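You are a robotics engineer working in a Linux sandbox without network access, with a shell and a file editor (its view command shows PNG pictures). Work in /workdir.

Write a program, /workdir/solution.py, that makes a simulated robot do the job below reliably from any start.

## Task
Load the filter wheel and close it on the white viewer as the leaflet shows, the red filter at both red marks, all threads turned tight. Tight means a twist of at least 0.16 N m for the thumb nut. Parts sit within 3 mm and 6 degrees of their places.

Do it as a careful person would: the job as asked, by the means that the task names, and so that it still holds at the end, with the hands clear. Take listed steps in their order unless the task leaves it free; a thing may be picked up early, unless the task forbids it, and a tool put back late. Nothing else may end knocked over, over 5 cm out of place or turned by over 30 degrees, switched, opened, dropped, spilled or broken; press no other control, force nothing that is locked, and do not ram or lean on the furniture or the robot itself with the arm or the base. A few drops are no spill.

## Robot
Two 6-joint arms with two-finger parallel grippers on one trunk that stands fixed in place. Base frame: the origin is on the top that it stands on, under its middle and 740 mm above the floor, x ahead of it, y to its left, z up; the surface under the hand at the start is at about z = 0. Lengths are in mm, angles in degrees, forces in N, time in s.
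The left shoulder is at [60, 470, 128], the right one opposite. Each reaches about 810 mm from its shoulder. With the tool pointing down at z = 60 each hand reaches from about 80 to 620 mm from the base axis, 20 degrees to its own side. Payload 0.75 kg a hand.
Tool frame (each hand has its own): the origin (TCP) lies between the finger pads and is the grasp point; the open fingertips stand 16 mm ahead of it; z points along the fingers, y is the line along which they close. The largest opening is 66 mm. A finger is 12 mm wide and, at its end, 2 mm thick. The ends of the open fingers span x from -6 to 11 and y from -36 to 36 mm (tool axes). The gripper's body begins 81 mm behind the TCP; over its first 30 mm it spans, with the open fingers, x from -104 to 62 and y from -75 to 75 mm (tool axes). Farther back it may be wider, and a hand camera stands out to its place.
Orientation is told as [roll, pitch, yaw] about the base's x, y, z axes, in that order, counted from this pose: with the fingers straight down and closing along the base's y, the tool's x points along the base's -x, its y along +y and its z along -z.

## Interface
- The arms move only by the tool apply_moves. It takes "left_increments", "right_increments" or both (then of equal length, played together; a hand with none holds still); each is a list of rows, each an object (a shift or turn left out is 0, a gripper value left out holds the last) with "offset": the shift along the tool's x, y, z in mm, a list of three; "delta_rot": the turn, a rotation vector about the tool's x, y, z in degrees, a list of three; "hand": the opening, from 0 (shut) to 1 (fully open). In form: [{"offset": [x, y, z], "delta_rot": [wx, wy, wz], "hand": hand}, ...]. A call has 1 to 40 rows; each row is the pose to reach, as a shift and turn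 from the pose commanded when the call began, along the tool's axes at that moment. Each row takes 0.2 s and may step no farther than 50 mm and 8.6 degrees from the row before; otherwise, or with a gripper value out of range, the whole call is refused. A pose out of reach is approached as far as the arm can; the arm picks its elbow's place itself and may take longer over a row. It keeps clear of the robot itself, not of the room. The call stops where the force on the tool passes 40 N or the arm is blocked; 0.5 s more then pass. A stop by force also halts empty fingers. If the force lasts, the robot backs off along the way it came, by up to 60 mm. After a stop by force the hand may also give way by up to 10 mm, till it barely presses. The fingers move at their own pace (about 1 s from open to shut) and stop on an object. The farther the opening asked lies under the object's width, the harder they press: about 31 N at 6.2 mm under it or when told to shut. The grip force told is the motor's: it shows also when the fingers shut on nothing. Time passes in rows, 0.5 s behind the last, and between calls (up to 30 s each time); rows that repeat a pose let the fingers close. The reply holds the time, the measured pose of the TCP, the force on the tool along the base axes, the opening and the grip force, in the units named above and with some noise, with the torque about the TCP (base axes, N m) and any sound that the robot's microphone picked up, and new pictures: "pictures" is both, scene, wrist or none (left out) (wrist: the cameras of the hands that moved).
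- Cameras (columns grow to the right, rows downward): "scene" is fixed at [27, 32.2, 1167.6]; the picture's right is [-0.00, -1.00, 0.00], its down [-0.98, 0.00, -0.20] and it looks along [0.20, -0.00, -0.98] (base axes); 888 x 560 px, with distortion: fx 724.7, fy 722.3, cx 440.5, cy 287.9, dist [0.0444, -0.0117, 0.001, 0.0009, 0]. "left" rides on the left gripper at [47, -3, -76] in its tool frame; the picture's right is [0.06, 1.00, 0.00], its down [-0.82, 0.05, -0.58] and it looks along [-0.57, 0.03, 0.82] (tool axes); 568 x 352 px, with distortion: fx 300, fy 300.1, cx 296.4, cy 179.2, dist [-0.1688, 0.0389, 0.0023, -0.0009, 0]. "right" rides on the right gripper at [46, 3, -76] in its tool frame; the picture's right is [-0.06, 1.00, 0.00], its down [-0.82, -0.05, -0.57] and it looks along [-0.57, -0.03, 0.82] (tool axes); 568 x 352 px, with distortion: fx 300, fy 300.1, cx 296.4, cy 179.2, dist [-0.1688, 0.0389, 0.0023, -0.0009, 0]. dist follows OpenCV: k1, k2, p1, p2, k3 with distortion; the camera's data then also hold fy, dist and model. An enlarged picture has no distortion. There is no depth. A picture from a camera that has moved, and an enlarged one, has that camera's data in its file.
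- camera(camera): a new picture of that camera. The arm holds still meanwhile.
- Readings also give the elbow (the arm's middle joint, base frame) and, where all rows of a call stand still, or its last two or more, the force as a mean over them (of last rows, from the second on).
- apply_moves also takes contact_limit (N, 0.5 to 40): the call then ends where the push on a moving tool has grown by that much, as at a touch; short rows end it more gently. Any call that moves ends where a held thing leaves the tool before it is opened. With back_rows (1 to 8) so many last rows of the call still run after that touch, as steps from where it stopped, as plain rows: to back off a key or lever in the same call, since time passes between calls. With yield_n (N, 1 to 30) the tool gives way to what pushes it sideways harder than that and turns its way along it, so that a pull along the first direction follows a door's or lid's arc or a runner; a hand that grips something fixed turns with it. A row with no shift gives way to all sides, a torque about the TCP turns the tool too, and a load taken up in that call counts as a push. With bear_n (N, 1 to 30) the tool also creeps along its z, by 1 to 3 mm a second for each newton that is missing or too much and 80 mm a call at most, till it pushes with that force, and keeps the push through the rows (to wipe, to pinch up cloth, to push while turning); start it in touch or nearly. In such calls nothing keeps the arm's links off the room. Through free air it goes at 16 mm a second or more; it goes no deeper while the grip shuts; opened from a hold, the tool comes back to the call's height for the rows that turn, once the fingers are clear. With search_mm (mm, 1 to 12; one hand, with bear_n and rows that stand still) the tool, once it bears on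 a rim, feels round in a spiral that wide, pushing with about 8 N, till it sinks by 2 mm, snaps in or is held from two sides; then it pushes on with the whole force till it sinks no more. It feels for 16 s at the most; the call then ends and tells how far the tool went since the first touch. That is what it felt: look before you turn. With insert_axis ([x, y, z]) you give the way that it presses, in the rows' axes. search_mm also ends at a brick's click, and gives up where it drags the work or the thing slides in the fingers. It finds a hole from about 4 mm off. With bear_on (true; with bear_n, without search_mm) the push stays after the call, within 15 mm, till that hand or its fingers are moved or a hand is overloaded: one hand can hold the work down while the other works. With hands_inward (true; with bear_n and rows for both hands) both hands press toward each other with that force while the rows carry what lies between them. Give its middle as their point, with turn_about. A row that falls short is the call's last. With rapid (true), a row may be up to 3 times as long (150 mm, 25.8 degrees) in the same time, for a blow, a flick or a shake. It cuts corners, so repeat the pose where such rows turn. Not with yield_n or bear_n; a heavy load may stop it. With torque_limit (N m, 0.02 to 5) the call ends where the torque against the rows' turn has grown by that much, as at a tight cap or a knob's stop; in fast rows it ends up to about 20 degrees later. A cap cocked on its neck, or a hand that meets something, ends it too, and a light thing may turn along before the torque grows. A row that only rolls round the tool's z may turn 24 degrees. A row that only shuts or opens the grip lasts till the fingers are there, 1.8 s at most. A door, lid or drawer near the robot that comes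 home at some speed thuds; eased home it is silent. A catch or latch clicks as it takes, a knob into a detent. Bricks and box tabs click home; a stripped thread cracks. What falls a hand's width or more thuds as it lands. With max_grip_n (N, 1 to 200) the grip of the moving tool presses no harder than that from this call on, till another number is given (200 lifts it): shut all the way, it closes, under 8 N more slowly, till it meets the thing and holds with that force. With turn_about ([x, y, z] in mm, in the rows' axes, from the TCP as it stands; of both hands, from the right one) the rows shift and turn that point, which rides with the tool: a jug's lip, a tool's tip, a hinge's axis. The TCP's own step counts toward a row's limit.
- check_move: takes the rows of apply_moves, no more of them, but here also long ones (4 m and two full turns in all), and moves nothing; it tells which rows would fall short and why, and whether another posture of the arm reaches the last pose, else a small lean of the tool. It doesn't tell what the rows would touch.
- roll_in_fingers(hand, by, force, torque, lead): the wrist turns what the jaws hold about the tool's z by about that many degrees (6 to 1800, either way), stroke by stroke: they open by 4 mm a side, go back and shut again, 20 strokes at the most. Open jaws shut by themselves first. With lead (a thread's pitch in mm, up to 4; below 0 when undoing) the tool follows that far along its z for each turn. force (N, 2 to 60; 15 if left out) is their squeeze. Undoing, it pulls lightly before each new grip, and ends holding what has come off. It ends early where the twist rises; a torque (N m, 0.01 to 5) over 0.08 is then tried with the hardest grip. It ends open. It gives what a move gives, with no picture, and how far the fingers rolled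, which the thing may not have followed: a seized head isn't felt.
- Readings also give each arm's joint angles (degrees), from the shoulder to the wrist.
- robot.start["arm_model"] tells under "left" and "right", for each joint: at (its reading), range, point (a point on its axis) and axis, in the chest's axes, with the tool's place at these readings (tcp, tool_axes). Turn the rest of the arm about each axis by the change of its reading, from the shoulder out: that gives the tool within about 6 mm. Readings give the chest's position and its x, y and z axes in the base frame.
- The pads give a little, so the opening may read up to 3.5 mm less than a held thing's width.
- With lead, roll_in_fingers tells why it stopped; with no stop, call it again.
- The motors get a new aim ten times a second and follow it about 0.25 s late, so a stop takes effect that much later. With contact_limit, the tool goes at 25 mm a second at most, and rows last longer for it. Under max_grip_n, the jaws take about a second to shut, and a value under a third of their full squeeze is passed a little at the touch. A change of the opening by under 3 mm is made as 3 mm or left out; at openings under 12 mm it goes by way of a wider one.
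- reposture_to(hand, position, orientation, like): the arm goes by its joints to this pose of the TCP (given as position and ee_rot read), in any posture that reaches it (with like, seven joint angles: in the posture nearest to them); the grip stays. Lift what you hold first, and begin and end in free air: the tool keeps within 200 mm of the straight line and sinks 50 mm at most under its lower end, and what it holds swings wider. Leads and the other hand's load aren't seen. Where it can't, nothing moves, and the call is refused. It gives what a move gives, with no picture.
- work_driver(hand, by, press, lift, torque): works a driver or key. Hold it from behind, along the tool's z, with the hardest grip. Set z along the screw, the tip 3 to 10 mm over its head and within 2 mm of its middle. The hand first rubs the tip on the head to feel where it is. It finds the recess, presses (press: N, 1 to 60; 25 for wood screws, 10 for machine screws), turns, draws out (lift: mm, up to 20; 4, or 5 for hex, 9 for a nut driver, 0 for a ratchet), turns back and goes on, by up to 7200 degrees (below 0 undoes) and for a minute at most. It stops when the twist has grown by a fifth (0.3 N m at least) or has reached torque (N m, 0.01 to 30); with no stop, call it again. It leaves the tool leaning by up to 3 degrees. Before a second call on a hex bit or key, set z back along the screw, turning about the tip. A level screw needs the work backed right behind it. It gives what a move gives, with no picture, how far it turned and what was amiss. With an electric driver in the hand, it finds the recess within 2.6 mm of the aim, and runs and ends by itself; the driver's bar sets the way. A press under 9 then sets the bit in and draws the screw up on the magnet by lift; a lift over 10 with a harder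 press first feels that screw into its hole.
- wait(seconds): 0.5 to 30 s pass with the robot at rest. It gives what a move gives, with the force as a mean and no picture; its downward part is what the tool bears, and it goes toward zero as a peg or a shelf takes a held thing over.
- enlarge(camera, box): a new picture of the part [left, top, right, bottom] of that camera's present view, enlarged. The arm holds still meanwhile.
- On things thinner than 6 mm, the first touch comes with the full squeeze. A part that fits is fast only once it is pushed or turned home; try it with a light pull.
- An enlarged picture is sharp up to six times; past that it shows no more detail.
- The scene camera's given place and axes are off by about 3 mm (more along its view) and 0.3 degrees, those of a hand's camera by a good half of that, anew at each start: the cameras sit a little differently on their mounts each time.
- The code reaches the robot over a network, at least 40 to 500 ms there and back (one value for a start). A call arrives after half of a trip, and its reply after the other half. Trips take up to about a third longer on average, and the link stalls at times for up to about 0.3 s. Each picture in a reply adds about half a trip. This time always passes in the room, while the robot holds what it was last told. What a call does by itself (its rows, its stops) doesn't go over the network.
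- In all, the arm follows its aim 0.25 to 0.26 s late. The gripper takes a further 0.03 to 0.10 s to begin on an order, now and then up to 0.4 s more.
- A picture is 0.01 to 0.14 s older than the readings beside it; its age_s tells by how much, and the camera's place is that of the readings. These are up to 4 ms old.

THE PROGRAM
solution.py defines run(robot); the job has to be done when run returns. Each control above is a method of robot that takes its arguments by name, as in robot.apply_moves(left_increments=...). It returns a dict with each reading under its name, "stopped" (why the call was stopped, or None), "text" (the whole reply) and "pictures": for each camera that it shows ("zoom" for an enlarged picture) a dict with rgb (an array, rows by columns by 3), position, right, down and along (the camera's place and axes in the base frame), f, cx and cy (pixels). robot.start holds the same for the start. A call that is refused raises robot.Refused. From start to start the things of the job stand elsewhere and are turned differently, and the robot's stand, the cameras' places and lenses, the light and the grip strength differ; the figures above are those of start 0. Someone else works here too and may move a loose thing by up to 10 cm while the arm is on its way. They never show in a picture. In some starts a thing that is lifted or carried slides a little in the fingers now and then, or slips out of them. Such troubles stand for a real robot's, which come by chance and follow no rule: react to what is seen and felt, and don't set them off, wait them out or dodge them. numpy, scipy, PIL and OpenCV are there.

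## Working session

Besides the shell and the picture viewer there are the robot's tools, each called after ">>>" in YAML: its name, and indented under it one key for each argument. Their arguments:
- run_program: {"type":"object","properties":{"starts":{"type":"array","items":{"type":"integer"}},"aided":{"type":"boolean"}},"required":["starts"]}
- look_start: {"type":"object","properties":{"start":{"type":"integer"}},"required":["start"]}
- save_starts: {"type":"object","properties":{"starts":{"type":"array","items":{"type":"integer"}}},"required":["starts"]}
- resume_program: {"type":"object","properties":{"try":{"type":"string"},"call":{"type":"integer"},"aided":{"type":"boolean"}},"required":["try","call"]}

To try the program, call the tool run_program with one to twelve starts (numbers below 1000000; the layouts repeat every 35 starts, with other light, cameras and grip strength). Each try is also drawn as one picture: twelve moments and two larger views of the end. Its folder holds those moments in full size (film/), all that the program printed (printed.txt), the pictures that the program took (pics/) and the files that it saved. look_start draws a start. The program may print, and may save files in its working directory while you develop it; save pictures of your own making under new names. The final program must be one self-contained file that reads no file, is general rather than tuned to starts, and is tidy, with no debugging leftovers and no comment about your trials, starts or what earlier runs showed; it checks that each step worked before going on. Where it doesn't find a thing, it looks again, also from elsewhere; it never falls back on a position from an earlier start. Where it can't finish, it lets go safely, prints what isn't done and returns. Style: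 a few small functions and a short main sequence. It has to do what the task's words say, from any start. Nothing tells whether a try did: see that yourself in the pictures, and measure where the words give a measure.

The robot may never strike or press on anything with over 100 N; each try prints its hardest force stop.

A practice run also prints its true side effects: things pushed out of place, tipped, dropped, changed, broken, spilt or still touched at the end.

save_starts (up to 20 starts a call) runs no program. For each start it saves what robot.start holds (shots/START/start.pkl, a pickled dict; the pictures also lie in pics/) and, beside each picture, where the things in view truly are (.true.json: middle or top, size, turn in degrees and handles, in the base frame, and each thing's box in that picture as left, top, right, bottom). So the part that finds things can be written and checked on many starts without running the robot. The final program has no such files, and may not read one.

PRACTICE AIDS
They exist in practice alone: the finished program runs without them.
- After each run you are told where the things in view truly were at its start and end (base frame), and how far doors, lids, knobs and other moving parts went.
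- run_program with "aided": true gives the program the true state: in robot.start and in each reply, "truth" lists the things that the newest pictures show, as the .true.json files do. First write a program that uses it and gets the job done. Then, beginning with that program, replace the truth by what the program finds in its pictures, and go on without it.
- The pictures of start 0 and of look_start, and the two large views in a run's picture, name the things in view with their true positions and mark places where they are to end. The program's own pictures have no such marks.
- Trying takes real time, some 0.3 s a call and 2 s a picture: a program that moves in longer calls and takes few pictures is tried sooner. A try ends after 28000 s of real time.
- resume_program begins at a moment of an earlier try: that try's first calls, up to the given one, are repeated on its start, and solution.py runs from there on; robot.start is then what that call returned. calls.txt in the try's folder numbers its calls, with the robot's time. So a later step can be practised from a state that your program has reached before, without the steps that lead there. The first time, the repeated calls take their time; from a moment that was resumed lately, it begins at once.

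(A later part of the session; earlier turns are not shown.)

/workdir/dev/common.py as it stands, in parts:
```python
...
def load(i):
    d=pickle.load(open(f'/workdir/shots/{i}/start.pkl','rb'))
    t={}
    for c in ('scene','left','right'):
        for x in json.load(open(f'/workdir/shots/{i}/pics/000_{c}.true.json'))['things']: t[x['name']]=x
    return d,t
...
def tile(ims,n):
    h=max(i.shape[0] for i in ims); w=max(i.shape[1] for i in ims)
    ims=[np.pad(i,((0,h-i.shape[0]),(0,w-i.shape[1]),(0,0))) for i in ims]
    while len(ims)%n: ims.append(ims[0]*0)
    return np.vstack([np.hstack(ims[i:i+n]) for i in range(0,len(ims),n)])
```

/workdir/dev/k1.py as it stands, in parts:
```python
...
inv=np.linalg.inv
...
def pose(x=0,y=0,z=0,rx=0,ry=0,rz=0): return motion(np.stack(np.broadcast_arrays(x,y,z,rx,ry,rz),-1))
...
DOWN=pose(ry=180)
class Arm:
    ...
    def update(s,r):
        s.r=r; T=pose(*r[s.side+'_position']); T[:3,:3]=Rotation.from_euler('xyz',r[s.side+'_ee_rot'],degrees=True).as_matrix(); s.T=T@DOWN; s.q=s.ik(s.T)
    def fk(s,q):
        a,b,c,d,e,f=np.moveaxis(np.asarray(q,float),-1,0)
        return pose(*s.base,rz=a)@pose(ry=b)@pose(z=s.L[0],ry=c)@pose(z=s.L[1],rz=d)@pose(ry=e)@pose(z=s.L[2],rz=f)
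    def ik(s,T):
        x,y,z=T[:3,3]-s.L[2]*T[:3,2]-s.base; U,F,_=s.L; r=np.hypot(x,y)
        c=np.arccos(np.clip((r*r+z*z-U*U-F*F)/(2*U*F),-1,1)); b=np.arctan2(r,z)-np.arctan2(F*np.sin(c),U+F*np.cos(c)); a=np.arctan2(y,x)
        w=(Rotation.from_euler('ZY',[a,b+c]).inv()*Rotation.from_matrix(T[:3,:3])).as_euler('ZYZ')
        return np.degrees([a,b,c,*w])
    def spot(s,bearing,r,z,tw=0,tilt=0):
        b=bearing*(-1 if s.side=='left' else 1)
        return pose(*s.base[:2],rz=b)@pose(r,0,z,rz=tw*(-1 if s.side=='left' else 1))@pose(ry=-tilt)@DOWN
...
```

```bash
cd /workdir; ls; ls dev tmp runs | head -100; cat dev/common.py; cat dev/k1.py
```

```text
dev
pics
runs
shots
solution.py
start0
tmp
dev:
an1.py
an2.py
an3.py
an4.py
an5.py
base.py
common.py
geom.py
geom2.py
k1.py
kin0.py
vis0.py

runs:
003_start2
004_start2
005_start0
005_start29
005_start4
006_start0
007_start0
008_start1
008_start14
008_start21
008_start5
009_start0
009_start1
009_start10
009_start14
009_start19
009_start21
009_start29
009_start3
009_start32
009_start4
009_start8
009_start9

tmp:
a.png
a0.png
a29.png
a4.png
m0.png
m1.png
m2.png
import numpy as np, cv2, json, pickle
def load(i):
    d=pickle.load(open(f'/workdir/shots/{i}/start.pkl','rb'))
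    t={}
    for c in ('scene','left','right'):
        for x in json.load(open(f'/workdir/shots/{i}/pics/000_{c}.true.json'))['things']: t[x['name']]=x
    return d,t
def loadpic(path):
    p=json.load(open(path+'.json'))
    for k in ('position','right','down','along'): p[k]=np.array(p[k],float)
    p['rgb']=cv2.imread(path+'.png')[:,:,::-1].copy()
    return p
def proj(p,X):
    X=np.asarray(X,float)-p['position']
    z=X@p['along']; x=X@p['right']/z; y=X@p['down']/z
    if 'dist' in p:
        k1,k2,p1,p2,k3=p['dist']; r2=x*x+y*y; g=1+k1*r2+k2*r2*r2+k3*r2**3
        x,y=x*g+2*p1*x*y+p2*(r2+2*x*x), y*g+p1*(r2+2*y*y)+2*p2*x*y
    return np.stack([p['f']*x+p['cx'],p.get('fy',p['f'])*y+p['cy']],-1)
def tile(ims,n):
    h=max(i.shape[0] for i in ims); w=max(i.shape[1] for i in ims)
    ims=[np.pad(i,((0,h-i.shape[0]),(0,w-i.shape[1]),(0,0))) for i in ims]
    while len(ims)%n: ims.append(ims[0]*0)
    return np.vstack([np.hstack(ims[i:i+n]) for i in range(0,len(ims),n)])
import numpy as np, pickle, cv2
from scipy.spatial.transform import Rotation
inv=np.linalg.inv
def motion(d):
    d=np.asarray(d,float); T=np.zeros(d.shape[:-1]+(4,4))
    T[...,:3,:3]=Rotation.from_rotvec(d[...,3:].reshape(-1,3),degrees=True).as_matrix().reshape(d.shape[:-1]+(3,3))
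    T[...,:3,3]=d[...,:3]; T[...,3,3]=1; return T
def pose(x=0,y=0,z=0,rx=0,ry=0,rz=0): return motion(np.stack(np.broadcast_arrays(x,y,z,rx,ry,rz),-1))
def twist(T):
    w=Rotation.from_matrix(T[...,:3,:3].reshape(-1,3,3)).as_rotvec(degrees=True)
    return np.concatenate([T[...,:3,3],w.reshape(T.shape[:-2]+(3,))],-1)
def apply(T,X): return X@np.swapaxes(T[...,:3,:3],-1,-2)+T[...,None,:3,3]
DOWN=pose(ry=180)
class Arm:
    def __init__(s,start,side):
        m=start['arm_model'][side]; P=np.array(m['point']+[m['tcp']]); s.side=side
        s.base=P[1]+[0,0,128]; s.L=[np.linalg.norm(P[b]-P[a]) for a,b in ((1,3),(3,5),(5,7))]; s.update(start); s.hand=1
    def update(s,r):
        s.r=r; T=pose(*r[s.side+'_position']); T[:3,:3]=Rotation.from_euler('xyz',r[s.side+'_ee_rot'],degrees=True).as_matrix(); s.T=T@DOWN; s.q=s.ik(s.T)
    def fk(s,q):
        a,b,c,d,e,f=np.moveaxis(np.asarray(q,float),-1,0)
        return pose(*s.base,rz=a)@pose(ry=b)@pose(z=s.L[0],ry=c)@pose(z=s.L[1],rz=d)@pose(ry=e)@pose(z=s.L[2],rz=f)
    def ik(s,T):
        x,y,z=T[:3,3]-s.L[2]*T[:3,2]-s.base; U,F,_=s.L; r=np.hypot(x,y)
        c=np.arccos(np.clip((r*r+z*z-U*U-F*F)/(2*U*F),-1,1)); b=np.arctan2(r,z)-np.arctan2(F*np.sin(c),U+F*np.cos(c)); a=np.arctan2(y,x)
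        w=(Rotation.from_euler('ZY',[a,b+c]).inv()*Rotation.from_matrix(T[:3,:3])).as_euler('ZYZ')
        return np.degrees([a,b,c,*w])
    def spot(s,bearing,r,z,tw=0,tilt=0):
        b=bearing*(-1 if s.side=='left' else 1)
        return pose(*s.base[:2],rz=b)@pose(r,0,z,rz=tw*(-1 if s.side=='left' else 1))@pose(ry=-tilt)@DOWN
    def rows(s,q,n):
        Q=s.q+(q-s.q)*np.arange(1,n+1)[:,None]/n; D=twist(inv(s.fk(s.q))@s.fk(Q))
        return [dict(offset=d[:3].tolist(),delta_rot=d[3:].tolist(),hand=s.hand) for d in D]
    def count(s,q):
        P=s.fk(s.q+(q-s.q)*np.linspace(0,1,41)[:,None]); d=twist(inv(P[:-1])@P[1:])
        return int(np.ceil(max(1,np.linalg.norm(d[:,:3],axis=1).max()*40/48,np.linalg.norm(d[:,3:],axis=1).max()*40/8.3)))
def go(robot,arms,goals,**kw):
    qs={a:a.ik(T) for a,T in goals.items()}; n=max(a.count(q) for a,q in qs.items())
    r=robot.apply_moves(**{a.side+'_increments':a.rows(q,n) for a,q in qs.items()},**kw)
    for a in arms: a.update(r)
    if r['stopped']: print('STOP',r['stopped'])
    return r
def pix(p,X):
    X=np.asarray(X,float)-p['position']; z=X@p['along']
    return np.stack([p['f']*(X@p['right'])/z+p['cx'],p['f']*(X@p['down'])/z+p['cy']],-1)
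def tiles(robot,p):
    out=[]
    for x in (140,440):
        for y in (-400,0,400):
            u=pix(p,[[x+a,y+b,0] for a in (-190,190) for b in (-240,240)]); H,W=p['rgb'].shape[:2]
            box=np.r_[u.min(0).clip(0,[W,H]),u.max(0).clip(0,[W,H])].astype(int).tolist()
            if box[2]-box[0]>10 and box[3]-box[1]>10: out.append(robot.enlarge(camera='scene',box=box)['pictures']['zoom'])
    return out
```

```bash
cd /workdir; cat dev/vis0.py; cat solution.py | tail -60
```

```text
import numpy as np, cv2
from scipy.spatial.transform import Rotation as Rot
from scipy.ndimage import gaussian_filter1d

def pose(p=(0,0,0), R=np.eye(3)):
    T=np.eye(4); T[:3,:3]=R; T[:3,3]=p; return T
def turn(x=0,y=0,z=0): return Rot.from_rotvec([x,y,z],degrees=True).as_matrix()
def apply(T,X): return np.asarray(X)@T[:3,:3].T+T[:3,3]
inv=np.linalg.inv
def nudge(T,d): return pose(T[:3,3]+d[:3],turn(*d[3:])@T[:3,:3])
def gap(A,B): return np.r_[A[:3,3]-B[:3,3],Rot.from_matrix(A[:3,:3]@B[:3,:3].T).as_rotvec(degrees=True)]

class View:
    def __init__(s,pic):
        s.pic=pic; s.rgb=pic['rgb']
        s.T=pose(pic['position'],Rot.from_matrix(np.array([pic['right'],pic['down'],pic['along']]).T).as_matrix())
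        s.img=cv2.GaussianBlur(np.log(s.rgb.astype(np.float32)+25),(0,0),0.6)
    def px(s,X):
        p=s.pic; z=np.maximum(X[...,2],1); x=X[...,0]/z; y=X[...,1]/z
        k1,k2,p1,p2,k3=p.get('dist',np.zeros(5)); r2=np.minimum(x*x+y*y,3); g=1+k1*r2+k2*r2*r2+k3*r2**3
        x,y=x*g+2*p1*x*y+p2*(r2+2*x*x), y*g+p1*(r2+2*y*y)+2*p2*x*y
        return np.stack([p['f']*x+p['cx'],p.get('fy',p['f'])*y+p['cy']],-1)

def circle(r,z,sign,side=0,c=(0,0),n=48):
    a=(np.arange(n)+.5)*2*np.pi/n
    return np.c_[c[0]+r*np.cos(a),c[1]+r*np.sin(a),np.full(n,z),-np.sin(a),np.cos(a),0*a,np.full(n,sign),np.full(n,side)]
def polygon(P,z,sign,side=0,n=5):
    out=[]
    for a,b in zip(P,np.roll(P,-1,0)):
        for t in np.linspace(.15,.85,n): out.append([*(a+(b-a)*t),z,*(b-a)/np.linalg.norm(b-a),0,sign,side])
    return np.array(out)
SIX=np.array([[np.cos(a),np.sin(a)] for a in np.arange(6)*np.pi/3])
def hexagon(af,z,sign,side=0): return polygon(SIX*af/3**.5,z,sign,side)
def holes(r,z,sign,side=0): return np.vstack([circle(r,z,sign,side,52*c,36) for c in SIX])
def radial(X): return np.hypot(X[...,0],X[...,1])
def from_holes(X):
    a=(np.arctan2(X[...,1],X[...,0])+np.pi/6)%(np.pi/3)-np.pi/6; r=radial(X)
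    return np.hypot(r*np.cos(a)-52,r*np.sin(a)), r*np.cos(abs(a)-np.pi/6)
def wheel_solid(X):
    h,a=from_holes(X); z=X[...,2]
    return (z>0)&(((z<9)&(radial(X)<78)&(h>np.where(z<3,17,20.3)))|((z<30)&(a<np.minimum(14,42.5-z))))
WHEEL=dict(edges=np.vstack([circle(78,9,1,-1,n=150),circle(78,0,1,1,n=150),holes(17,0,-1,-1),holes(17,3,-1,1),holes(21.25,9,-1,1),hexagon(25,30,-1,-1),circle(6.2,30,1,0,n=24)]),solid=wheel_solid,top=30)

def visible(view,part,T):
    E=part['edges']; eye=inv(T)[:3,3]; d=eye-E[:,:3]; d/=np.linalg.norm(d,axis=1)[:,None]
    facing=(E[:,4]*d[:,0]-E[:,3]*d[:,1])
    ok=facing*E[:,7]>=0
    t=np.arange(.7,45,.7)
    ok&=~part['solid'](E[:,None,:3]+t[None,:,None]*d[:,None]).any(1)
    return E[ok]
def normals(view,T,E):
    u=view.px(apply(T,E[:,:3])); t=view.px(apply(T,E[:,:3]+.05*E[:,3:6]))-u; t/=np.linalg.norm(t,axis=1)[:,None]+1e-12
    return u,np.c_[-t[:,1],t[:,0]]
def find_edges(view,T,E,w):
    u,n=normals(view,T,E); s=np.arange(-w-2,w+2.01,.5,dtype=np.float32)
    g=view.img.mean(2); pr=0
    for k in (-1,0,1):
        P=(u[:,None]+s[None,:,None]*n[:,None]+k*np.c_[n[:,1],-n[:,0]][:,None]).astype(np.float32)
        pr=pr+cv2.remap(g,P[...,0],P[...,1],cv2.INTER_LINEAR,borderMode=cv2.BORDER_REPLICATE)/3
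    d=gaussian_filter1d(pr,1,axis=1,order=1)*2*E[:,6:7]
    peak=(d>=np.roll(d,1,1))&(d>np.roll(d,-1,1))&(abs(s)<=w)
    j=np.where(peak,d*np.exp(-.5*(s/w)**2),-1).argmax(1).clip(1,len(s)-2); i=np.arange(len(j))
    a,b,c=d[i,j-1],d[i,j],d[i,j+1]
    off=s[j]+.25*(a-c)/np.minimum(a-2*b+c,-1e-6)
    H,W=g.shape
    ok=peak[i,j]&(b>.04)&(u[:,0]>2)&(u[:,1]>2)&(u[:,0]<W-3)&(u[:,1]<H-3)
    return u,n,off,ok,b
def acquire(view,part,T,reach=60):
    E=visible(view,part,T); u,n=normals(view,T,E); g=view.img.mean(2); g=cv2.GaussianBlur(g,(0,0),1.5)
    gx,gy=cv2.Sobel(g,cv2.CV_32F,1,0)/8,cv2.Sobel(g,cv2.CV_32F,0,1)/8; m=np.hypot(gx,gy)+.03
    pad=400; gx=np.pad(gx/m,pad); gy=np.pad(gy/m,pad); S=0
    for (x,y),(a,b) in zip(np.round(u).astype(int)+pad,n*E[:,6:7]):
        if reach<x<gx.shape[1]-reach-1 and reach<y<gx.shape[0]-reach-1:
            sl=np.s_[y-reach:y+reach+1,x-reach:x+reach+1]; S=S+np.maximum(a*gx[sl]+b*gy[sl],0)**3
    y,x=np.array(np.unravel_index(S.argmax(),S.shape))-reach
    return pose(R=turn(-np.degrees(y/view.pic['f']),np.degrees(x/view.pic['f']),0))@T
def refine(view,part,T,ws=(10,7,5,3,2,2,1.5)):
    T0=T
    for w in ws:
        E=visible(view,part,T); u,n,off,ok,b=find_edges(view,T,E,w)
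        E,n,e=E[ok],n[ok],(u+off[:,None]*n)[ok]
        for _ in range(3):
            res=lambda T:((view.px(apply(T,E[:,:3]))-e)*n).sum(1)
            r=res(T); J=np.stack([(res(nudge(T,d*.01))-r)/.01 for d in np.eye(6)],1)
            wt=1/(1+(r/max(.3,w/5))**2)**2
            T=nudge(T,-np.linalg.solve(J.T@(J*wt[:,None])+1e-3*np.eye(6),J.T@(wt*r)))
    return T,r,e
class Arm:
    def __init__(s,start,side):
        m=start['arm_model'][side]; P=np.array(m['point']+[m['tcp']]); s.side=side
        s.base=P[1]+[0,0,128]; s.L=[np.linalg.norm(P[b]-P[a]) for a,b in ((1,3),(3,5),(5,7))]; s.update(start); s.hand=1
    def update(s,r):
        s.r=r; T=pose(*r[s.side+'_position']); T[:3,:3]=Rotation.from_euler('xyz',r[s.side+'_ee_rot'],degrees=True).as_matrix(); s.T=T@DOWN; s.q=s.ik(s.T)
    def fk(s,q):
        a,b,c,d,e,f=np.moveaxis(np.asarray(q,float),-1,0)
        return pose(*s.base,rz=a)@pose(ry=b)@pose(z=s.L[0],ry=c)@pose(z=s.L[1],rz=d)@pose(ry=e)@pose(z=s.L[2],rz=f)
    def ik(s,T):
        x,y,z=T[:3,3]-s.L[2]*T[:3,2]-s.base; U,F,_=s.L; r=np.hypot(x,y)
        c=np.arccos(np.clip((r*r+z*z-U*U-F*F)/(2*U*F),-1,1)); b=np.arctan2(r,z)-np.arctan2(F*np.sin(c),U+F*np.cos(c)); a=np.arctan2(y,x)
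        w=(Rotation.from_euler('ZY',[a,b+c]).inv()*Rotation.from_matrix(T[:3,:3])).as_euler('ZYZ')
        return np.degrees([a,b,c,*w])
    def spot(s,bearing,r,z,tw=0,tilt=0):
        b=bearing*(-1 if s.side=='left' else 1)
        return pose(*s.base[:2],rz=b)@pose(r,0,z,rz=tw*(-1 if s.side=='left' else 1))@pose(ry=-tilt)@DOWN
    def rows(s,q,n):
        Q=s.q+(q-s.q)*np.arange(1,n+1)[:,None]/n; D=twist(inv(s.fk(s.q))@s.fk(Q))
        return [dict(offset=d[:3].tolist(),delta_rot=d[3:].tolist(),hand=s.hand) for d in D]
    def count(s,q):
        P=s.fk(s.q+(q-s.q)*np.linspace(0,1,41)[:,None]); d=twist(inv(P[:-1])@P[1:])
        return int(np.ceil(max(1,np.linalg.norm(d[:,:3],axis=1).max()*40/48,np.linalg.norm(d[:,3:],axis=1).max()*40/8.3)))
def go(robot,arms,goals,**kw):
    qs={a:a.ik(T) for a,T in goals.items()}; n=max(a.count(q) for a,q in qs.items())
    r=robot.apply_moves(**{a.side+'_increments':a.rows(q,n) for a,q in qs.items()},**kw)
    for a in arms: a.update(r)
    if r['stopped']: print('STOP',r['stopped'])
    return r
def pix(p,X):
    X=np.asarray(X,float)-p['position']; z=X@p['along']
    return np.stack([p['f']*(X@p['right'])/z+p['cx'],p['f']*(X@p['down'])/z+p['cy']],-1)
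def tiles(robot,p):
    out=[]
    for x in (140,440):
        for y in (-400,0,400):
            u=pix(p,[[x+a,y+b,0] for a in (-190,190) for b in (-240,240)]); H,W=p['rgb'].shape[:2]
            box=np.r_[u.min(0).clip(0,[W,H]),u.max(0).clip(0,[W,H])].astype(int).tolist()
            if box[2]-box[0]>10 and box[3]-box[1]>10: out.append(robot.enlarge(camera='scene',box=box)['pictures']['zoom'])
    return out
def run(robot):
    L,R=arms=[Arm(robot.start,s) for s in ('left','right')]
    print(L.L,R.L,L.q,R.q,twist(inv(L.T)@L.fk(L.q)))
    log=dict(start=robot.start,survey=[],cal=[])
    T={t['name']:t for t in robot.start['truth']}
    r=go(robot,arms,{a:a.spot(-50,230,260,-50,-10) for a in arms},pictures='both')
    log['survey'].append((r,tiles(robot,r['pictures']['scene']))); T.update({t['name']:t for t in r['truth']})
    for sp in ((0,150,330,0,-20),(60,200,330,0,-20)):
        r=go(robot,arms,{a:a.spot(*sp) for a in arms},pictures='wrist'); log['survey'].append((r,[])); T.update({t['name']:t for t in r['truth']})
    V=np.array(T['filter viewer']['centre'])
    for a,name in ((L,'filter wheel'),(R,'wheel cover')):
        for nm,z,lst in (('filter viewer',40,((90,150,0,15),(60,100,0,25),(110,120,60,0),(110,140,-70,0))),(name,0,((60,150,0,0),(40,100,70,0),(40,100,-70,0),(50,90,0,25)))):
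            c=np.array(T[nm]['centre'][:2])-a.base[:2]; b=np.degrees(np.arctan2(c[1],c[0]))
            for back,h,tw,tilt in lst:
                G=pose(*T[nm]['centre'][:2],z+h,rz=b+tw)@pose(-back)@pose(ry=-tilt)@DOWN
                if a.ik(G)[2]<15: continue
                r=go(robot,arms,{a:G},pictures='wrist'); log['cal'].append((a.side,nm,r))
        go(robot,arms,{a:a.spot(0,220,260)})
    log['truth']=T
    pickle.dump(log,open('log.pkl','wb'))
```

```bash
cd /workdir; cat > dev/v1.py <<'E'
import sys; sys.path.insert(0,'dev')
from common import *
L=pickle.load(open(f'runs/009_start{sys.argv[1]}/log.pkl','rb'))
r,z=L['survey'][0]
ims=[cv2.resize(p['rgb'],(568,int(568*p['rgb'].shape[0]/p['rgb'].shape[1])),interpolation=cv2.INTER_AREA) for p in [r['pictures']['scene']]+z[:2]]
for r,_ in L['survey']: ims+=[r['pictures']['left']['rgb'],r['pictures']['right']['rgb']]
cv2.imwrite('tmp/a.png',tile(ims,3)[:,:,::-1])
ims=[r['pictures'][s]['rgb'] for s,n,r in L['cal']]
cv2.imwrite('tmp/b.png',cv2.resize(tile(ims,4)[:,:,::-1],None,fx=.75,fy=.75,interpolation=cv2.INTER_AREA))
print({k:(v['centre'],v.get('yaw')) for k,v in L['truth'].items()})
print([p['rgb'].shape for p in z],[round(p['f']) for p in z])
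E
python3 dev/v1.py 0
```

```text
{'filter viewer': ([326.0, 8.0, 44.0], -80.0), 'filter wheel': ([310.0, 292.0, 15.0], -167.0), 'red filter': ([190.0, -374.0, 8.0], 99.0), 'yellow filter': ([199.0, 488.0, 8.0], 144.0), 'blue filter': ([492.0, 466.0, 8.0], 153.0), 'orange filter': ([283.0, -437.0, 8.0], 3.0), 'green filter': ([241.0, -189.0, 8.0], -147.0), 'purple filter': ([69.0, -227.0, 8.0], 26.0), 'wheel cover': ([400.0, -239.0, 8.0], -68.0), 'thumb nut': ([472.0, 99.0, 9.0], 164.0), 'leaflet': ([614.0, 50.0, 133.0], -90.0), 'aperture ring': ([270.0, -880.0, 9.0], -90.0), 'large lens cell': ([390.0, -860.0, 10.0], -90.0), 'focus ring': ([370.0, -970.0, 12.0], -90.0)}
[(562, 888, 3), (562, 888, 3), (562, 888, 3), (562, 888, 3), (562, 888, 3), (562, 888, 3)] [1721, 1719, 1720, 1905, 1894, 1903]
```

View /workdir/tmp/a.png

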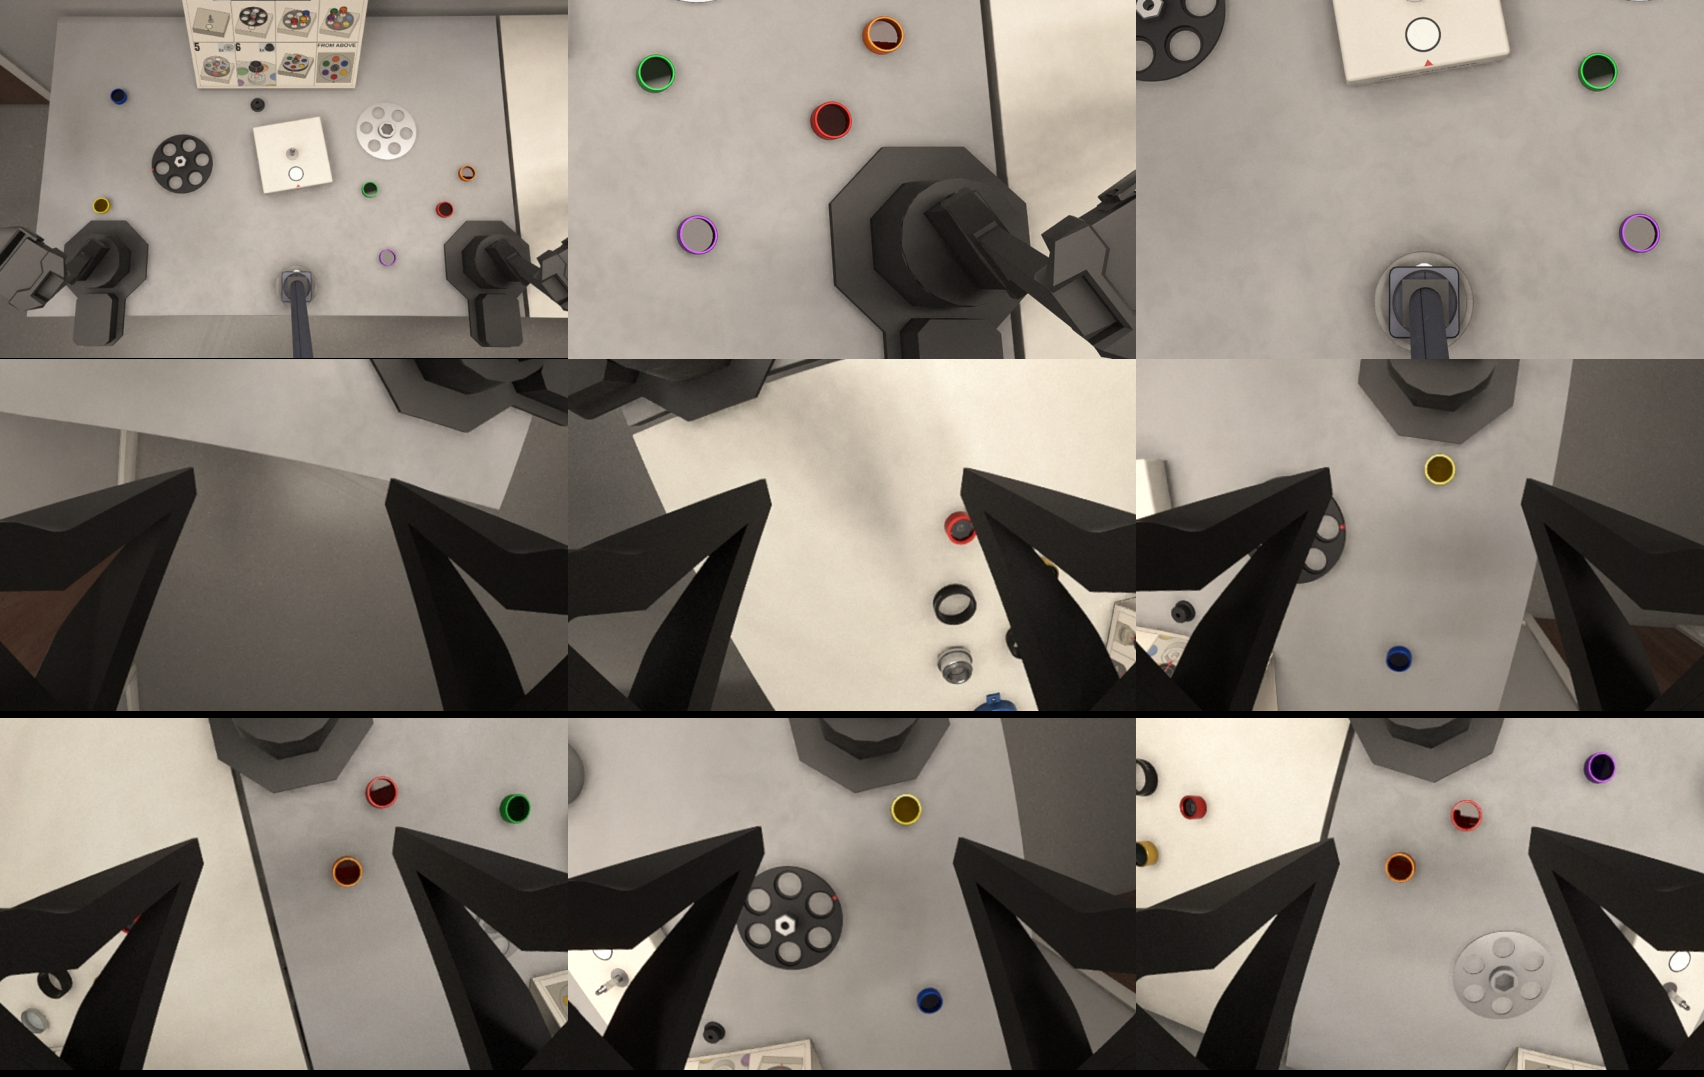

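View /workdir/tmp/b.png

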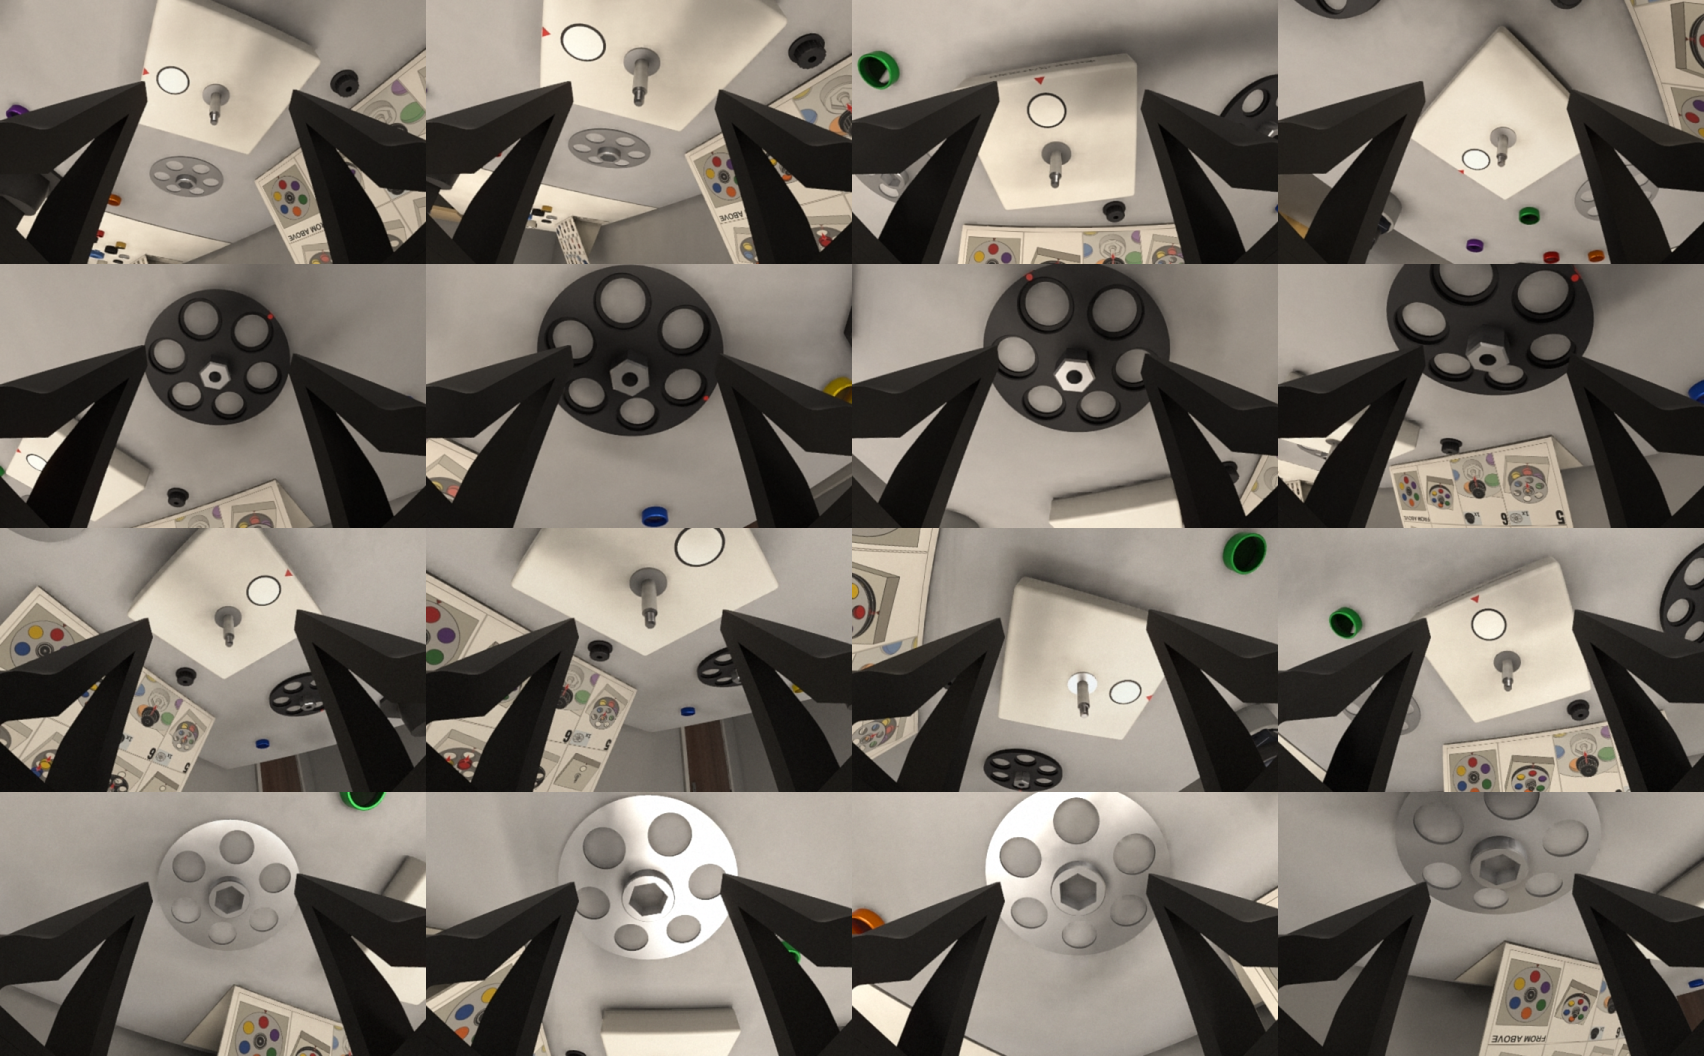

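```bash
cd /workdir; cat > dev/an6.py <<'E'
import sys; sys.path.insert(0,'dev')
from common import *
from k1 import *
np.set_printoptions(precision=2,suppress=True,linewidth=170)
ST=[0,1,3,4,8,9,10,14,19,21,29,32]
allr=[]
for s in ST:
    L=pickle.load(open(f'runs/009_start{s}/log.pkl','rb')); T=L['truth']
    for side,name in (('left','filter wheel'),('right','wheel cover')):
        a=Arm(L['start'],side); cmd=pose(*a.T[:3,3])@DOWN
        seq=[(a.spot(*sp),r) for sp,(r,_) in zip(((-50,230,260,-50,-10),(0,150,330,0,-20),(60,200,330,0,-20)),L['survey'])]
        rs=[r for sd,n,r in L['cal'] if sd==side]
        for nm,z,lst in (('filter viewer',40,((90,150,0,15),(60,100,0,25),(110,120,60,0),(110,140,-70,0))),(name,0,((60,150,0,0),(40,100,70,0),(40,100,-70,0),(50,90,0,25)))):
            c=np.array(T[nm]['centre'][:2])-a.base[:2]; b=np.degrees(np.arctan2(c[1],c[0]))
            for back,h,tw,tilt in lst:
                G=pose(*T[nm]['centre'][:2],z+h,rz=b+tw)@pose(-back)@pose(ry=-tilt)@DOWN
                if a.ik(G)[2]<15: continue
                seq.append((G,rs.pop(0)))
        for G,r in seq:
            q0=a.q; cmd=cmd@inv(a.fk(a.q))@G; a.update(r); lag=a.ik(cmd)-a.q
            if s==0 and side=='left': print('err',a.T[:3,3]-G[:3,3],'cmd-read',cmd[:3,3]-a.T[:3,3],'lag',lag,np.sign(a.q-q0).astype(int))
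            allr.append(np.r_[s,side=='left',a.T[:3,3]-G[:3,3],cmd[:3,3]-a.T[:3,3],lag,np.sign(a.q-q0),a.q])
A=np.array(allr); print('stateless err rms',A[:,2:5].std(0),abs(A[:,2:5]).max(0)); print('cmd-read',A[:,5:8].mean(0),A[:,5:8].std(0))
for j in range(6):
    q=np.radians(A[:,20:26]); lever=306*np.sin(q[:,1])+300*np.sin(q[:,1]+q[:,2]); l2=300*np.sin(q[:,1]+q[:,2])
    X=np.c_[np.ones(len(A)),A[:,14+j],lever/500 if j!=2 else l2/300]; c=np.linalg.lstsq(X,A[:,8+j],rcond=None)[0]; print(j,c,(A[:,8+j]-X@c).std())
E
python3 dev/an6.py
```

```text
err [-0.04  2.91 -7.7 ] cmd-read [-3.17 -3.53 -0.73] lag [-0.01 -1.81  1.53  0.27 -1.16 -0.13] [ 1 -1  1 -1 -1  1]
err [ 5.   4.  -9.7] cmd-read [-7.96 -9.28  4.79] lag [-4.17 -1.19 -0.06  0.59  1.21  1.63] [-1 -1 -1  1  1  1]
err [ 58.2  120.61  -4.8 ] cmd-read [ -83.01 -123.75    9.49] lag [-47.73   5.67  -6.49  -0.87   1.96   1.76] [-1  1 -1  1  1  1]
err [-2.49  2.7  -1.7 ] cmd-read [-359.27  -56.39   15.36] lag [-46.43   3.04  -6.83  -2.94   2.9    3.15] [-1  1 -1 -1 -1  1]
err [ 1.24 -5.7   5.8 ] cmd-read [-390.28  -54.15   10.15] lag [-46.54   2.19  -4.93  -3.94   2.6    3.89] [ 1  1  1 -1 -1 -1]
err [-1.3   1.87 -7.3 ] cmd-read [-395.25   21.18   20.89] lag [-46.41   3.02  -8.93  -2.27   5.27   2.35] [-1  1 -1  1  1 -1]
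err [-0.81  0.12  1.8 ] cmd-read [-393.86 -144.28   11.04] lag [-47.25   6.74 -13.9   -2.01   6.89   1.94] [ 1  1 -1 -1  1  1]
err [ 5.08  1.3  -3.5 ] cmd-read [-173.72 -125.56   11.02] lag [-47.31   3.22  -5.06  -1.73   2.05   1.64] [ 1 -1  1  1 -1 -1]
err [-3.45  2.68  0.7 ] cmd-read [-219.33 -116.56   11.47] lag [-46.94   3.25  -6.01  -2.17   2.78   3.12] [-1  1 -1  1 -1 -1]
err [-0.96 -4.25  0.5 ] cmd-read [-190.43 -168.2     8.38] lag [-47.57   3.77  -6.02  -1.68   2.94   2.22] [ 1  1 -1 -1 -1  1]
err [ 3.43  0.5  -0.6 ] cmd-read [-180.71 -128.68   10.22] lag [-46.45   3.24  -4.59  -4.79   1.67   5.75] [-1 -1  1  1 -1 -1]
stateless err rms [13.55 23.49  4.1 ] [ 59.1  120.61  10.5 ]
cmd-read [-154.34    4.41    9.62] [114.99  84.34   6.39]
0 [-17.59   1.94  26.47] 30.41139404848747
1 [ 0.34  1.47 -0.97] 5.60726845216514
2 [ 11.82   1.14 -14.73] 5.764257747491666
3 [-0.52 -0.01  0.59] 2.399304070977112
4 [0.58 0.29 2.33] 2.931690615413521
5 [-2.06  0.51  3.81] 7.129308679917104
```

```bash
cd /workdir; python3 - <<'E'
import pickle
for s in (0,1):
    L=pickle.load(open(f'runs/009_start{s}/log.pkl','rb'))
    for r,_ in L['survey'][1:]: print(r['stopped'],r['text'][:900],'\n')
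E
head -c 1500 runs/009_start0/calls.txt; cat runs/009_start0/printed.txt | head
```

```text
None time_s: 12.0
left_position: [215.0, 474.0, 320.3]
left_ee_rot: [1.4, 19.5, 6.3]
left_ft_force: [0.5, 0.8, -2.5]
left_torque: [-0.01, -0.21, 0.0]
left_gripper_width: 65.9
left_grip_force: 0.0
left_joint angles: [-1.7, -23.8, 0.0, 98.0, 0.2, 125.4, 4.5]
left_elbow: [-7.0, 467.8, 427.0]
left hand out of reach, approached as far as the arm can: row 13 (row 13: joint 5 at its end (1 is at the shoulder); short by 11.0 mm and 6.0 degrees)
right_position: [217.4, -477.6, 321.3]
right_ee_rot: [-1.0, 19.3, -8.4]
right_ft_force: [-0.4, 0.0, -3.0]
right_torque: [0.04, -0.22, 0.01]
right_gripper_width: 65.9
right_grip_force: 0.0
right_joint angles: [-3.5, -23.4, 0.0, 97.4, 0.8, 125.4, 5.0]
right_elbow: [-4.9, -466.1, 427.0]
right hand out of reach, approached as far as the arm can: row 13 (row 13: joint 5 at its end (1 is at the shoulder); short by 14.0 mm and 7.0 degrees)
left joints allow a turn ab 

None time_s: 14.0
left_position: [218.2, 417.4, 325.2]
left_ee_rot: [1.5, 18.8, -15.4]
left_ft_force: [-3.6, 2.0, -3.8]
left_torque: [-0.13, -0.12, -0.01]
left_gripper_width: 65.9
left_grip_force: 0.0
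left_joint angles: [18.8, -21.8, 0.0, 95.3, -0.4, 125.5, 3.0]
left_elbow: [6.9, 487.9, 428.9]
left hand out of reach, approached as far as the arm can: row 4 (row 4: joint 5 at its end (1 is at the shoulder); short by 22.0 mm and 7.0 degrees)
right_position: [214.9, -395.6, 325.3]
right_ee_rot: [-1.1, 19.2, 21.8]
right_ft_force: [-2.2, -1.9, -5.2]
right_torque: [0.07, -0.13, -0.02]
right_gripper_width: 65.9
right_grip_force: 0.1
right_joint angles: [25.5, -20.7, 0.0, 94.4, 0.2, 125.5, 3.6]
right_elbow: [15.0, -492.1, 429.7]
left joints allow a turn about the tool's z of: [170.0, -170.0]
right joints allow a turn about the tool's z of: [0.0, 0.0]
chest position: [0.1, 0.0, 128.0]
chest axes: [[1. 

None time_s: 9.2
left_position: [216.2, 478.6, 320.0]
left_ee_rot: [1.1, 19.6, 7.0]
left_ft_force: [0.5, 0.7, -2.0]
left_torque: [-0.04, -0.18, -0.05]
left_gripper_width: 65.9
left_grip_force: 0.0
left_joint angles: [-3.3, -23.6, 0.0, 97.9, 0.2, 125.4, 3.6]
left_elbow: [-5.2, 466.0, 427.0]
left hand out of reach, approached as far as the arm can: row 13 (row 13: joint 5 at its end (1 is at the shoulder); short by 11.0 mm and 6.0 degrees)
right_position: [217.4, -477.8, 320.0]
right_ee_rot: [-0.8, 19.5, -8.0]
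right_ft_force: [-0.1, 0.5, -2.5]
right_torque: [0.02, -0.15, 0.03]
right_gripper_width: 65.9
right_grip_force: 0.1
right_joint angles: [-3.7, -23.4, 0.0, 97.7, 0.8, 125.3, 4.5]
right_elbow: [-5.0, -466.0, 426.9]
right hand out of reach, approached as far as the arm can: row 13 (row 13: joint 5 at its end (1 is at the shoulder); short by 14.0 mm and 8.0 degrees)
left joints allow a turn a 

None time_s: 11.1
left_position: [205.5, 363.5, 325.7]
left_ee_rot: [0.9, 19.0, -34.0]
left_ft_force: [-2.4, 2.6, -4.6]
left_torque: [-0.13, -0.15, -0.01]
left_gripper_width: 65.9
left_grip_force: 0.1
left_joint angles: [36.3, -19.3, 0.0, 93.1, -0.2, 125.2, 2.0]
left_elbow: [26.1, 495.1, 431.0]
left hand out of reach, approached as far as the arm can: row 6 (row 6: joint 5 at its end (1 is at the shoulder); short by 12.0 mm and 4.0 degrees)
right_position: [201.1, -353.7, 325.5]
right_ee_rot: [-1.0, 19.6, 37.1]
right_ft_force: [-2.3, -0.9, -3.6]
right_torque: [0.07, -0.14, -0.02]
right_gripper_width: 65.9
right_grip_force: 0.0
right_joint angles: [39.6, -18.5, 0.0, 92.6, -0.2, 125.5, 2.2]
right_elbow: [30.0, -495.1, 431.0]
left joints allow a turn about the tool's z of: [170.0, -170.0]
right joints allow a turn about the tool's z of: [0.0, 0.0]
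chest position: [-0.1, 0.0, 127.9]
chest axes: [ 

1 4.9 s apply_moves
2 5.8 s enlarge
3 6.2 s enlarge
4 6.7 s enlarge
5 7.2 s enlarge
6 7.8 s enlarge
7 8.4 s enlarge
8 12.0 s apply_moves
9 14.0 s apply_moves
10 16.9 s apply_moves
11 18.3 s apply_moves
12 21.1 s apply_moves
13 25.3 s apply_moves
14 28.8 s apply_moves
15 31.6 s apply_moves
16 36.1 s apply_moves
17 39.1 s apply_moves
18 41.4 s apply_moves
19 44.1 s apply_moves
20 45.5 s apply_moves
21 48.4 s apply_moves
22 52.7 s apply_moves
23 55.3 s apply_moves
24 58.2 s apply_moves
25 62.6 s apply_moves
26 65.6 s apply_moves
27 68.0 s apply_moves
[np.float64(305.83018163680316), np.float64(300.05489497756906), np.float64(199.72165631197836)] [np.float64(305.89354357357723), np.float64(300.06480966617863), np.float64(199.82467315124026)] [-5.50037516e+01  4.81351407e+01  1.99075039e+01 -3.90478201e-03
  1.12817573e+02 -5.47021845e+01] [ 5.07613881e+01  2.02674575e+01  6.78518289e+01 -6.01120399e-02
  9.27388395e+01  5.04559110e+01] [-5.68434189e-14 -1.13686838e-13 -8.52651283e-14  1.11700350e-14
 -1.51853941e-15 -4.84702066e-15]
```

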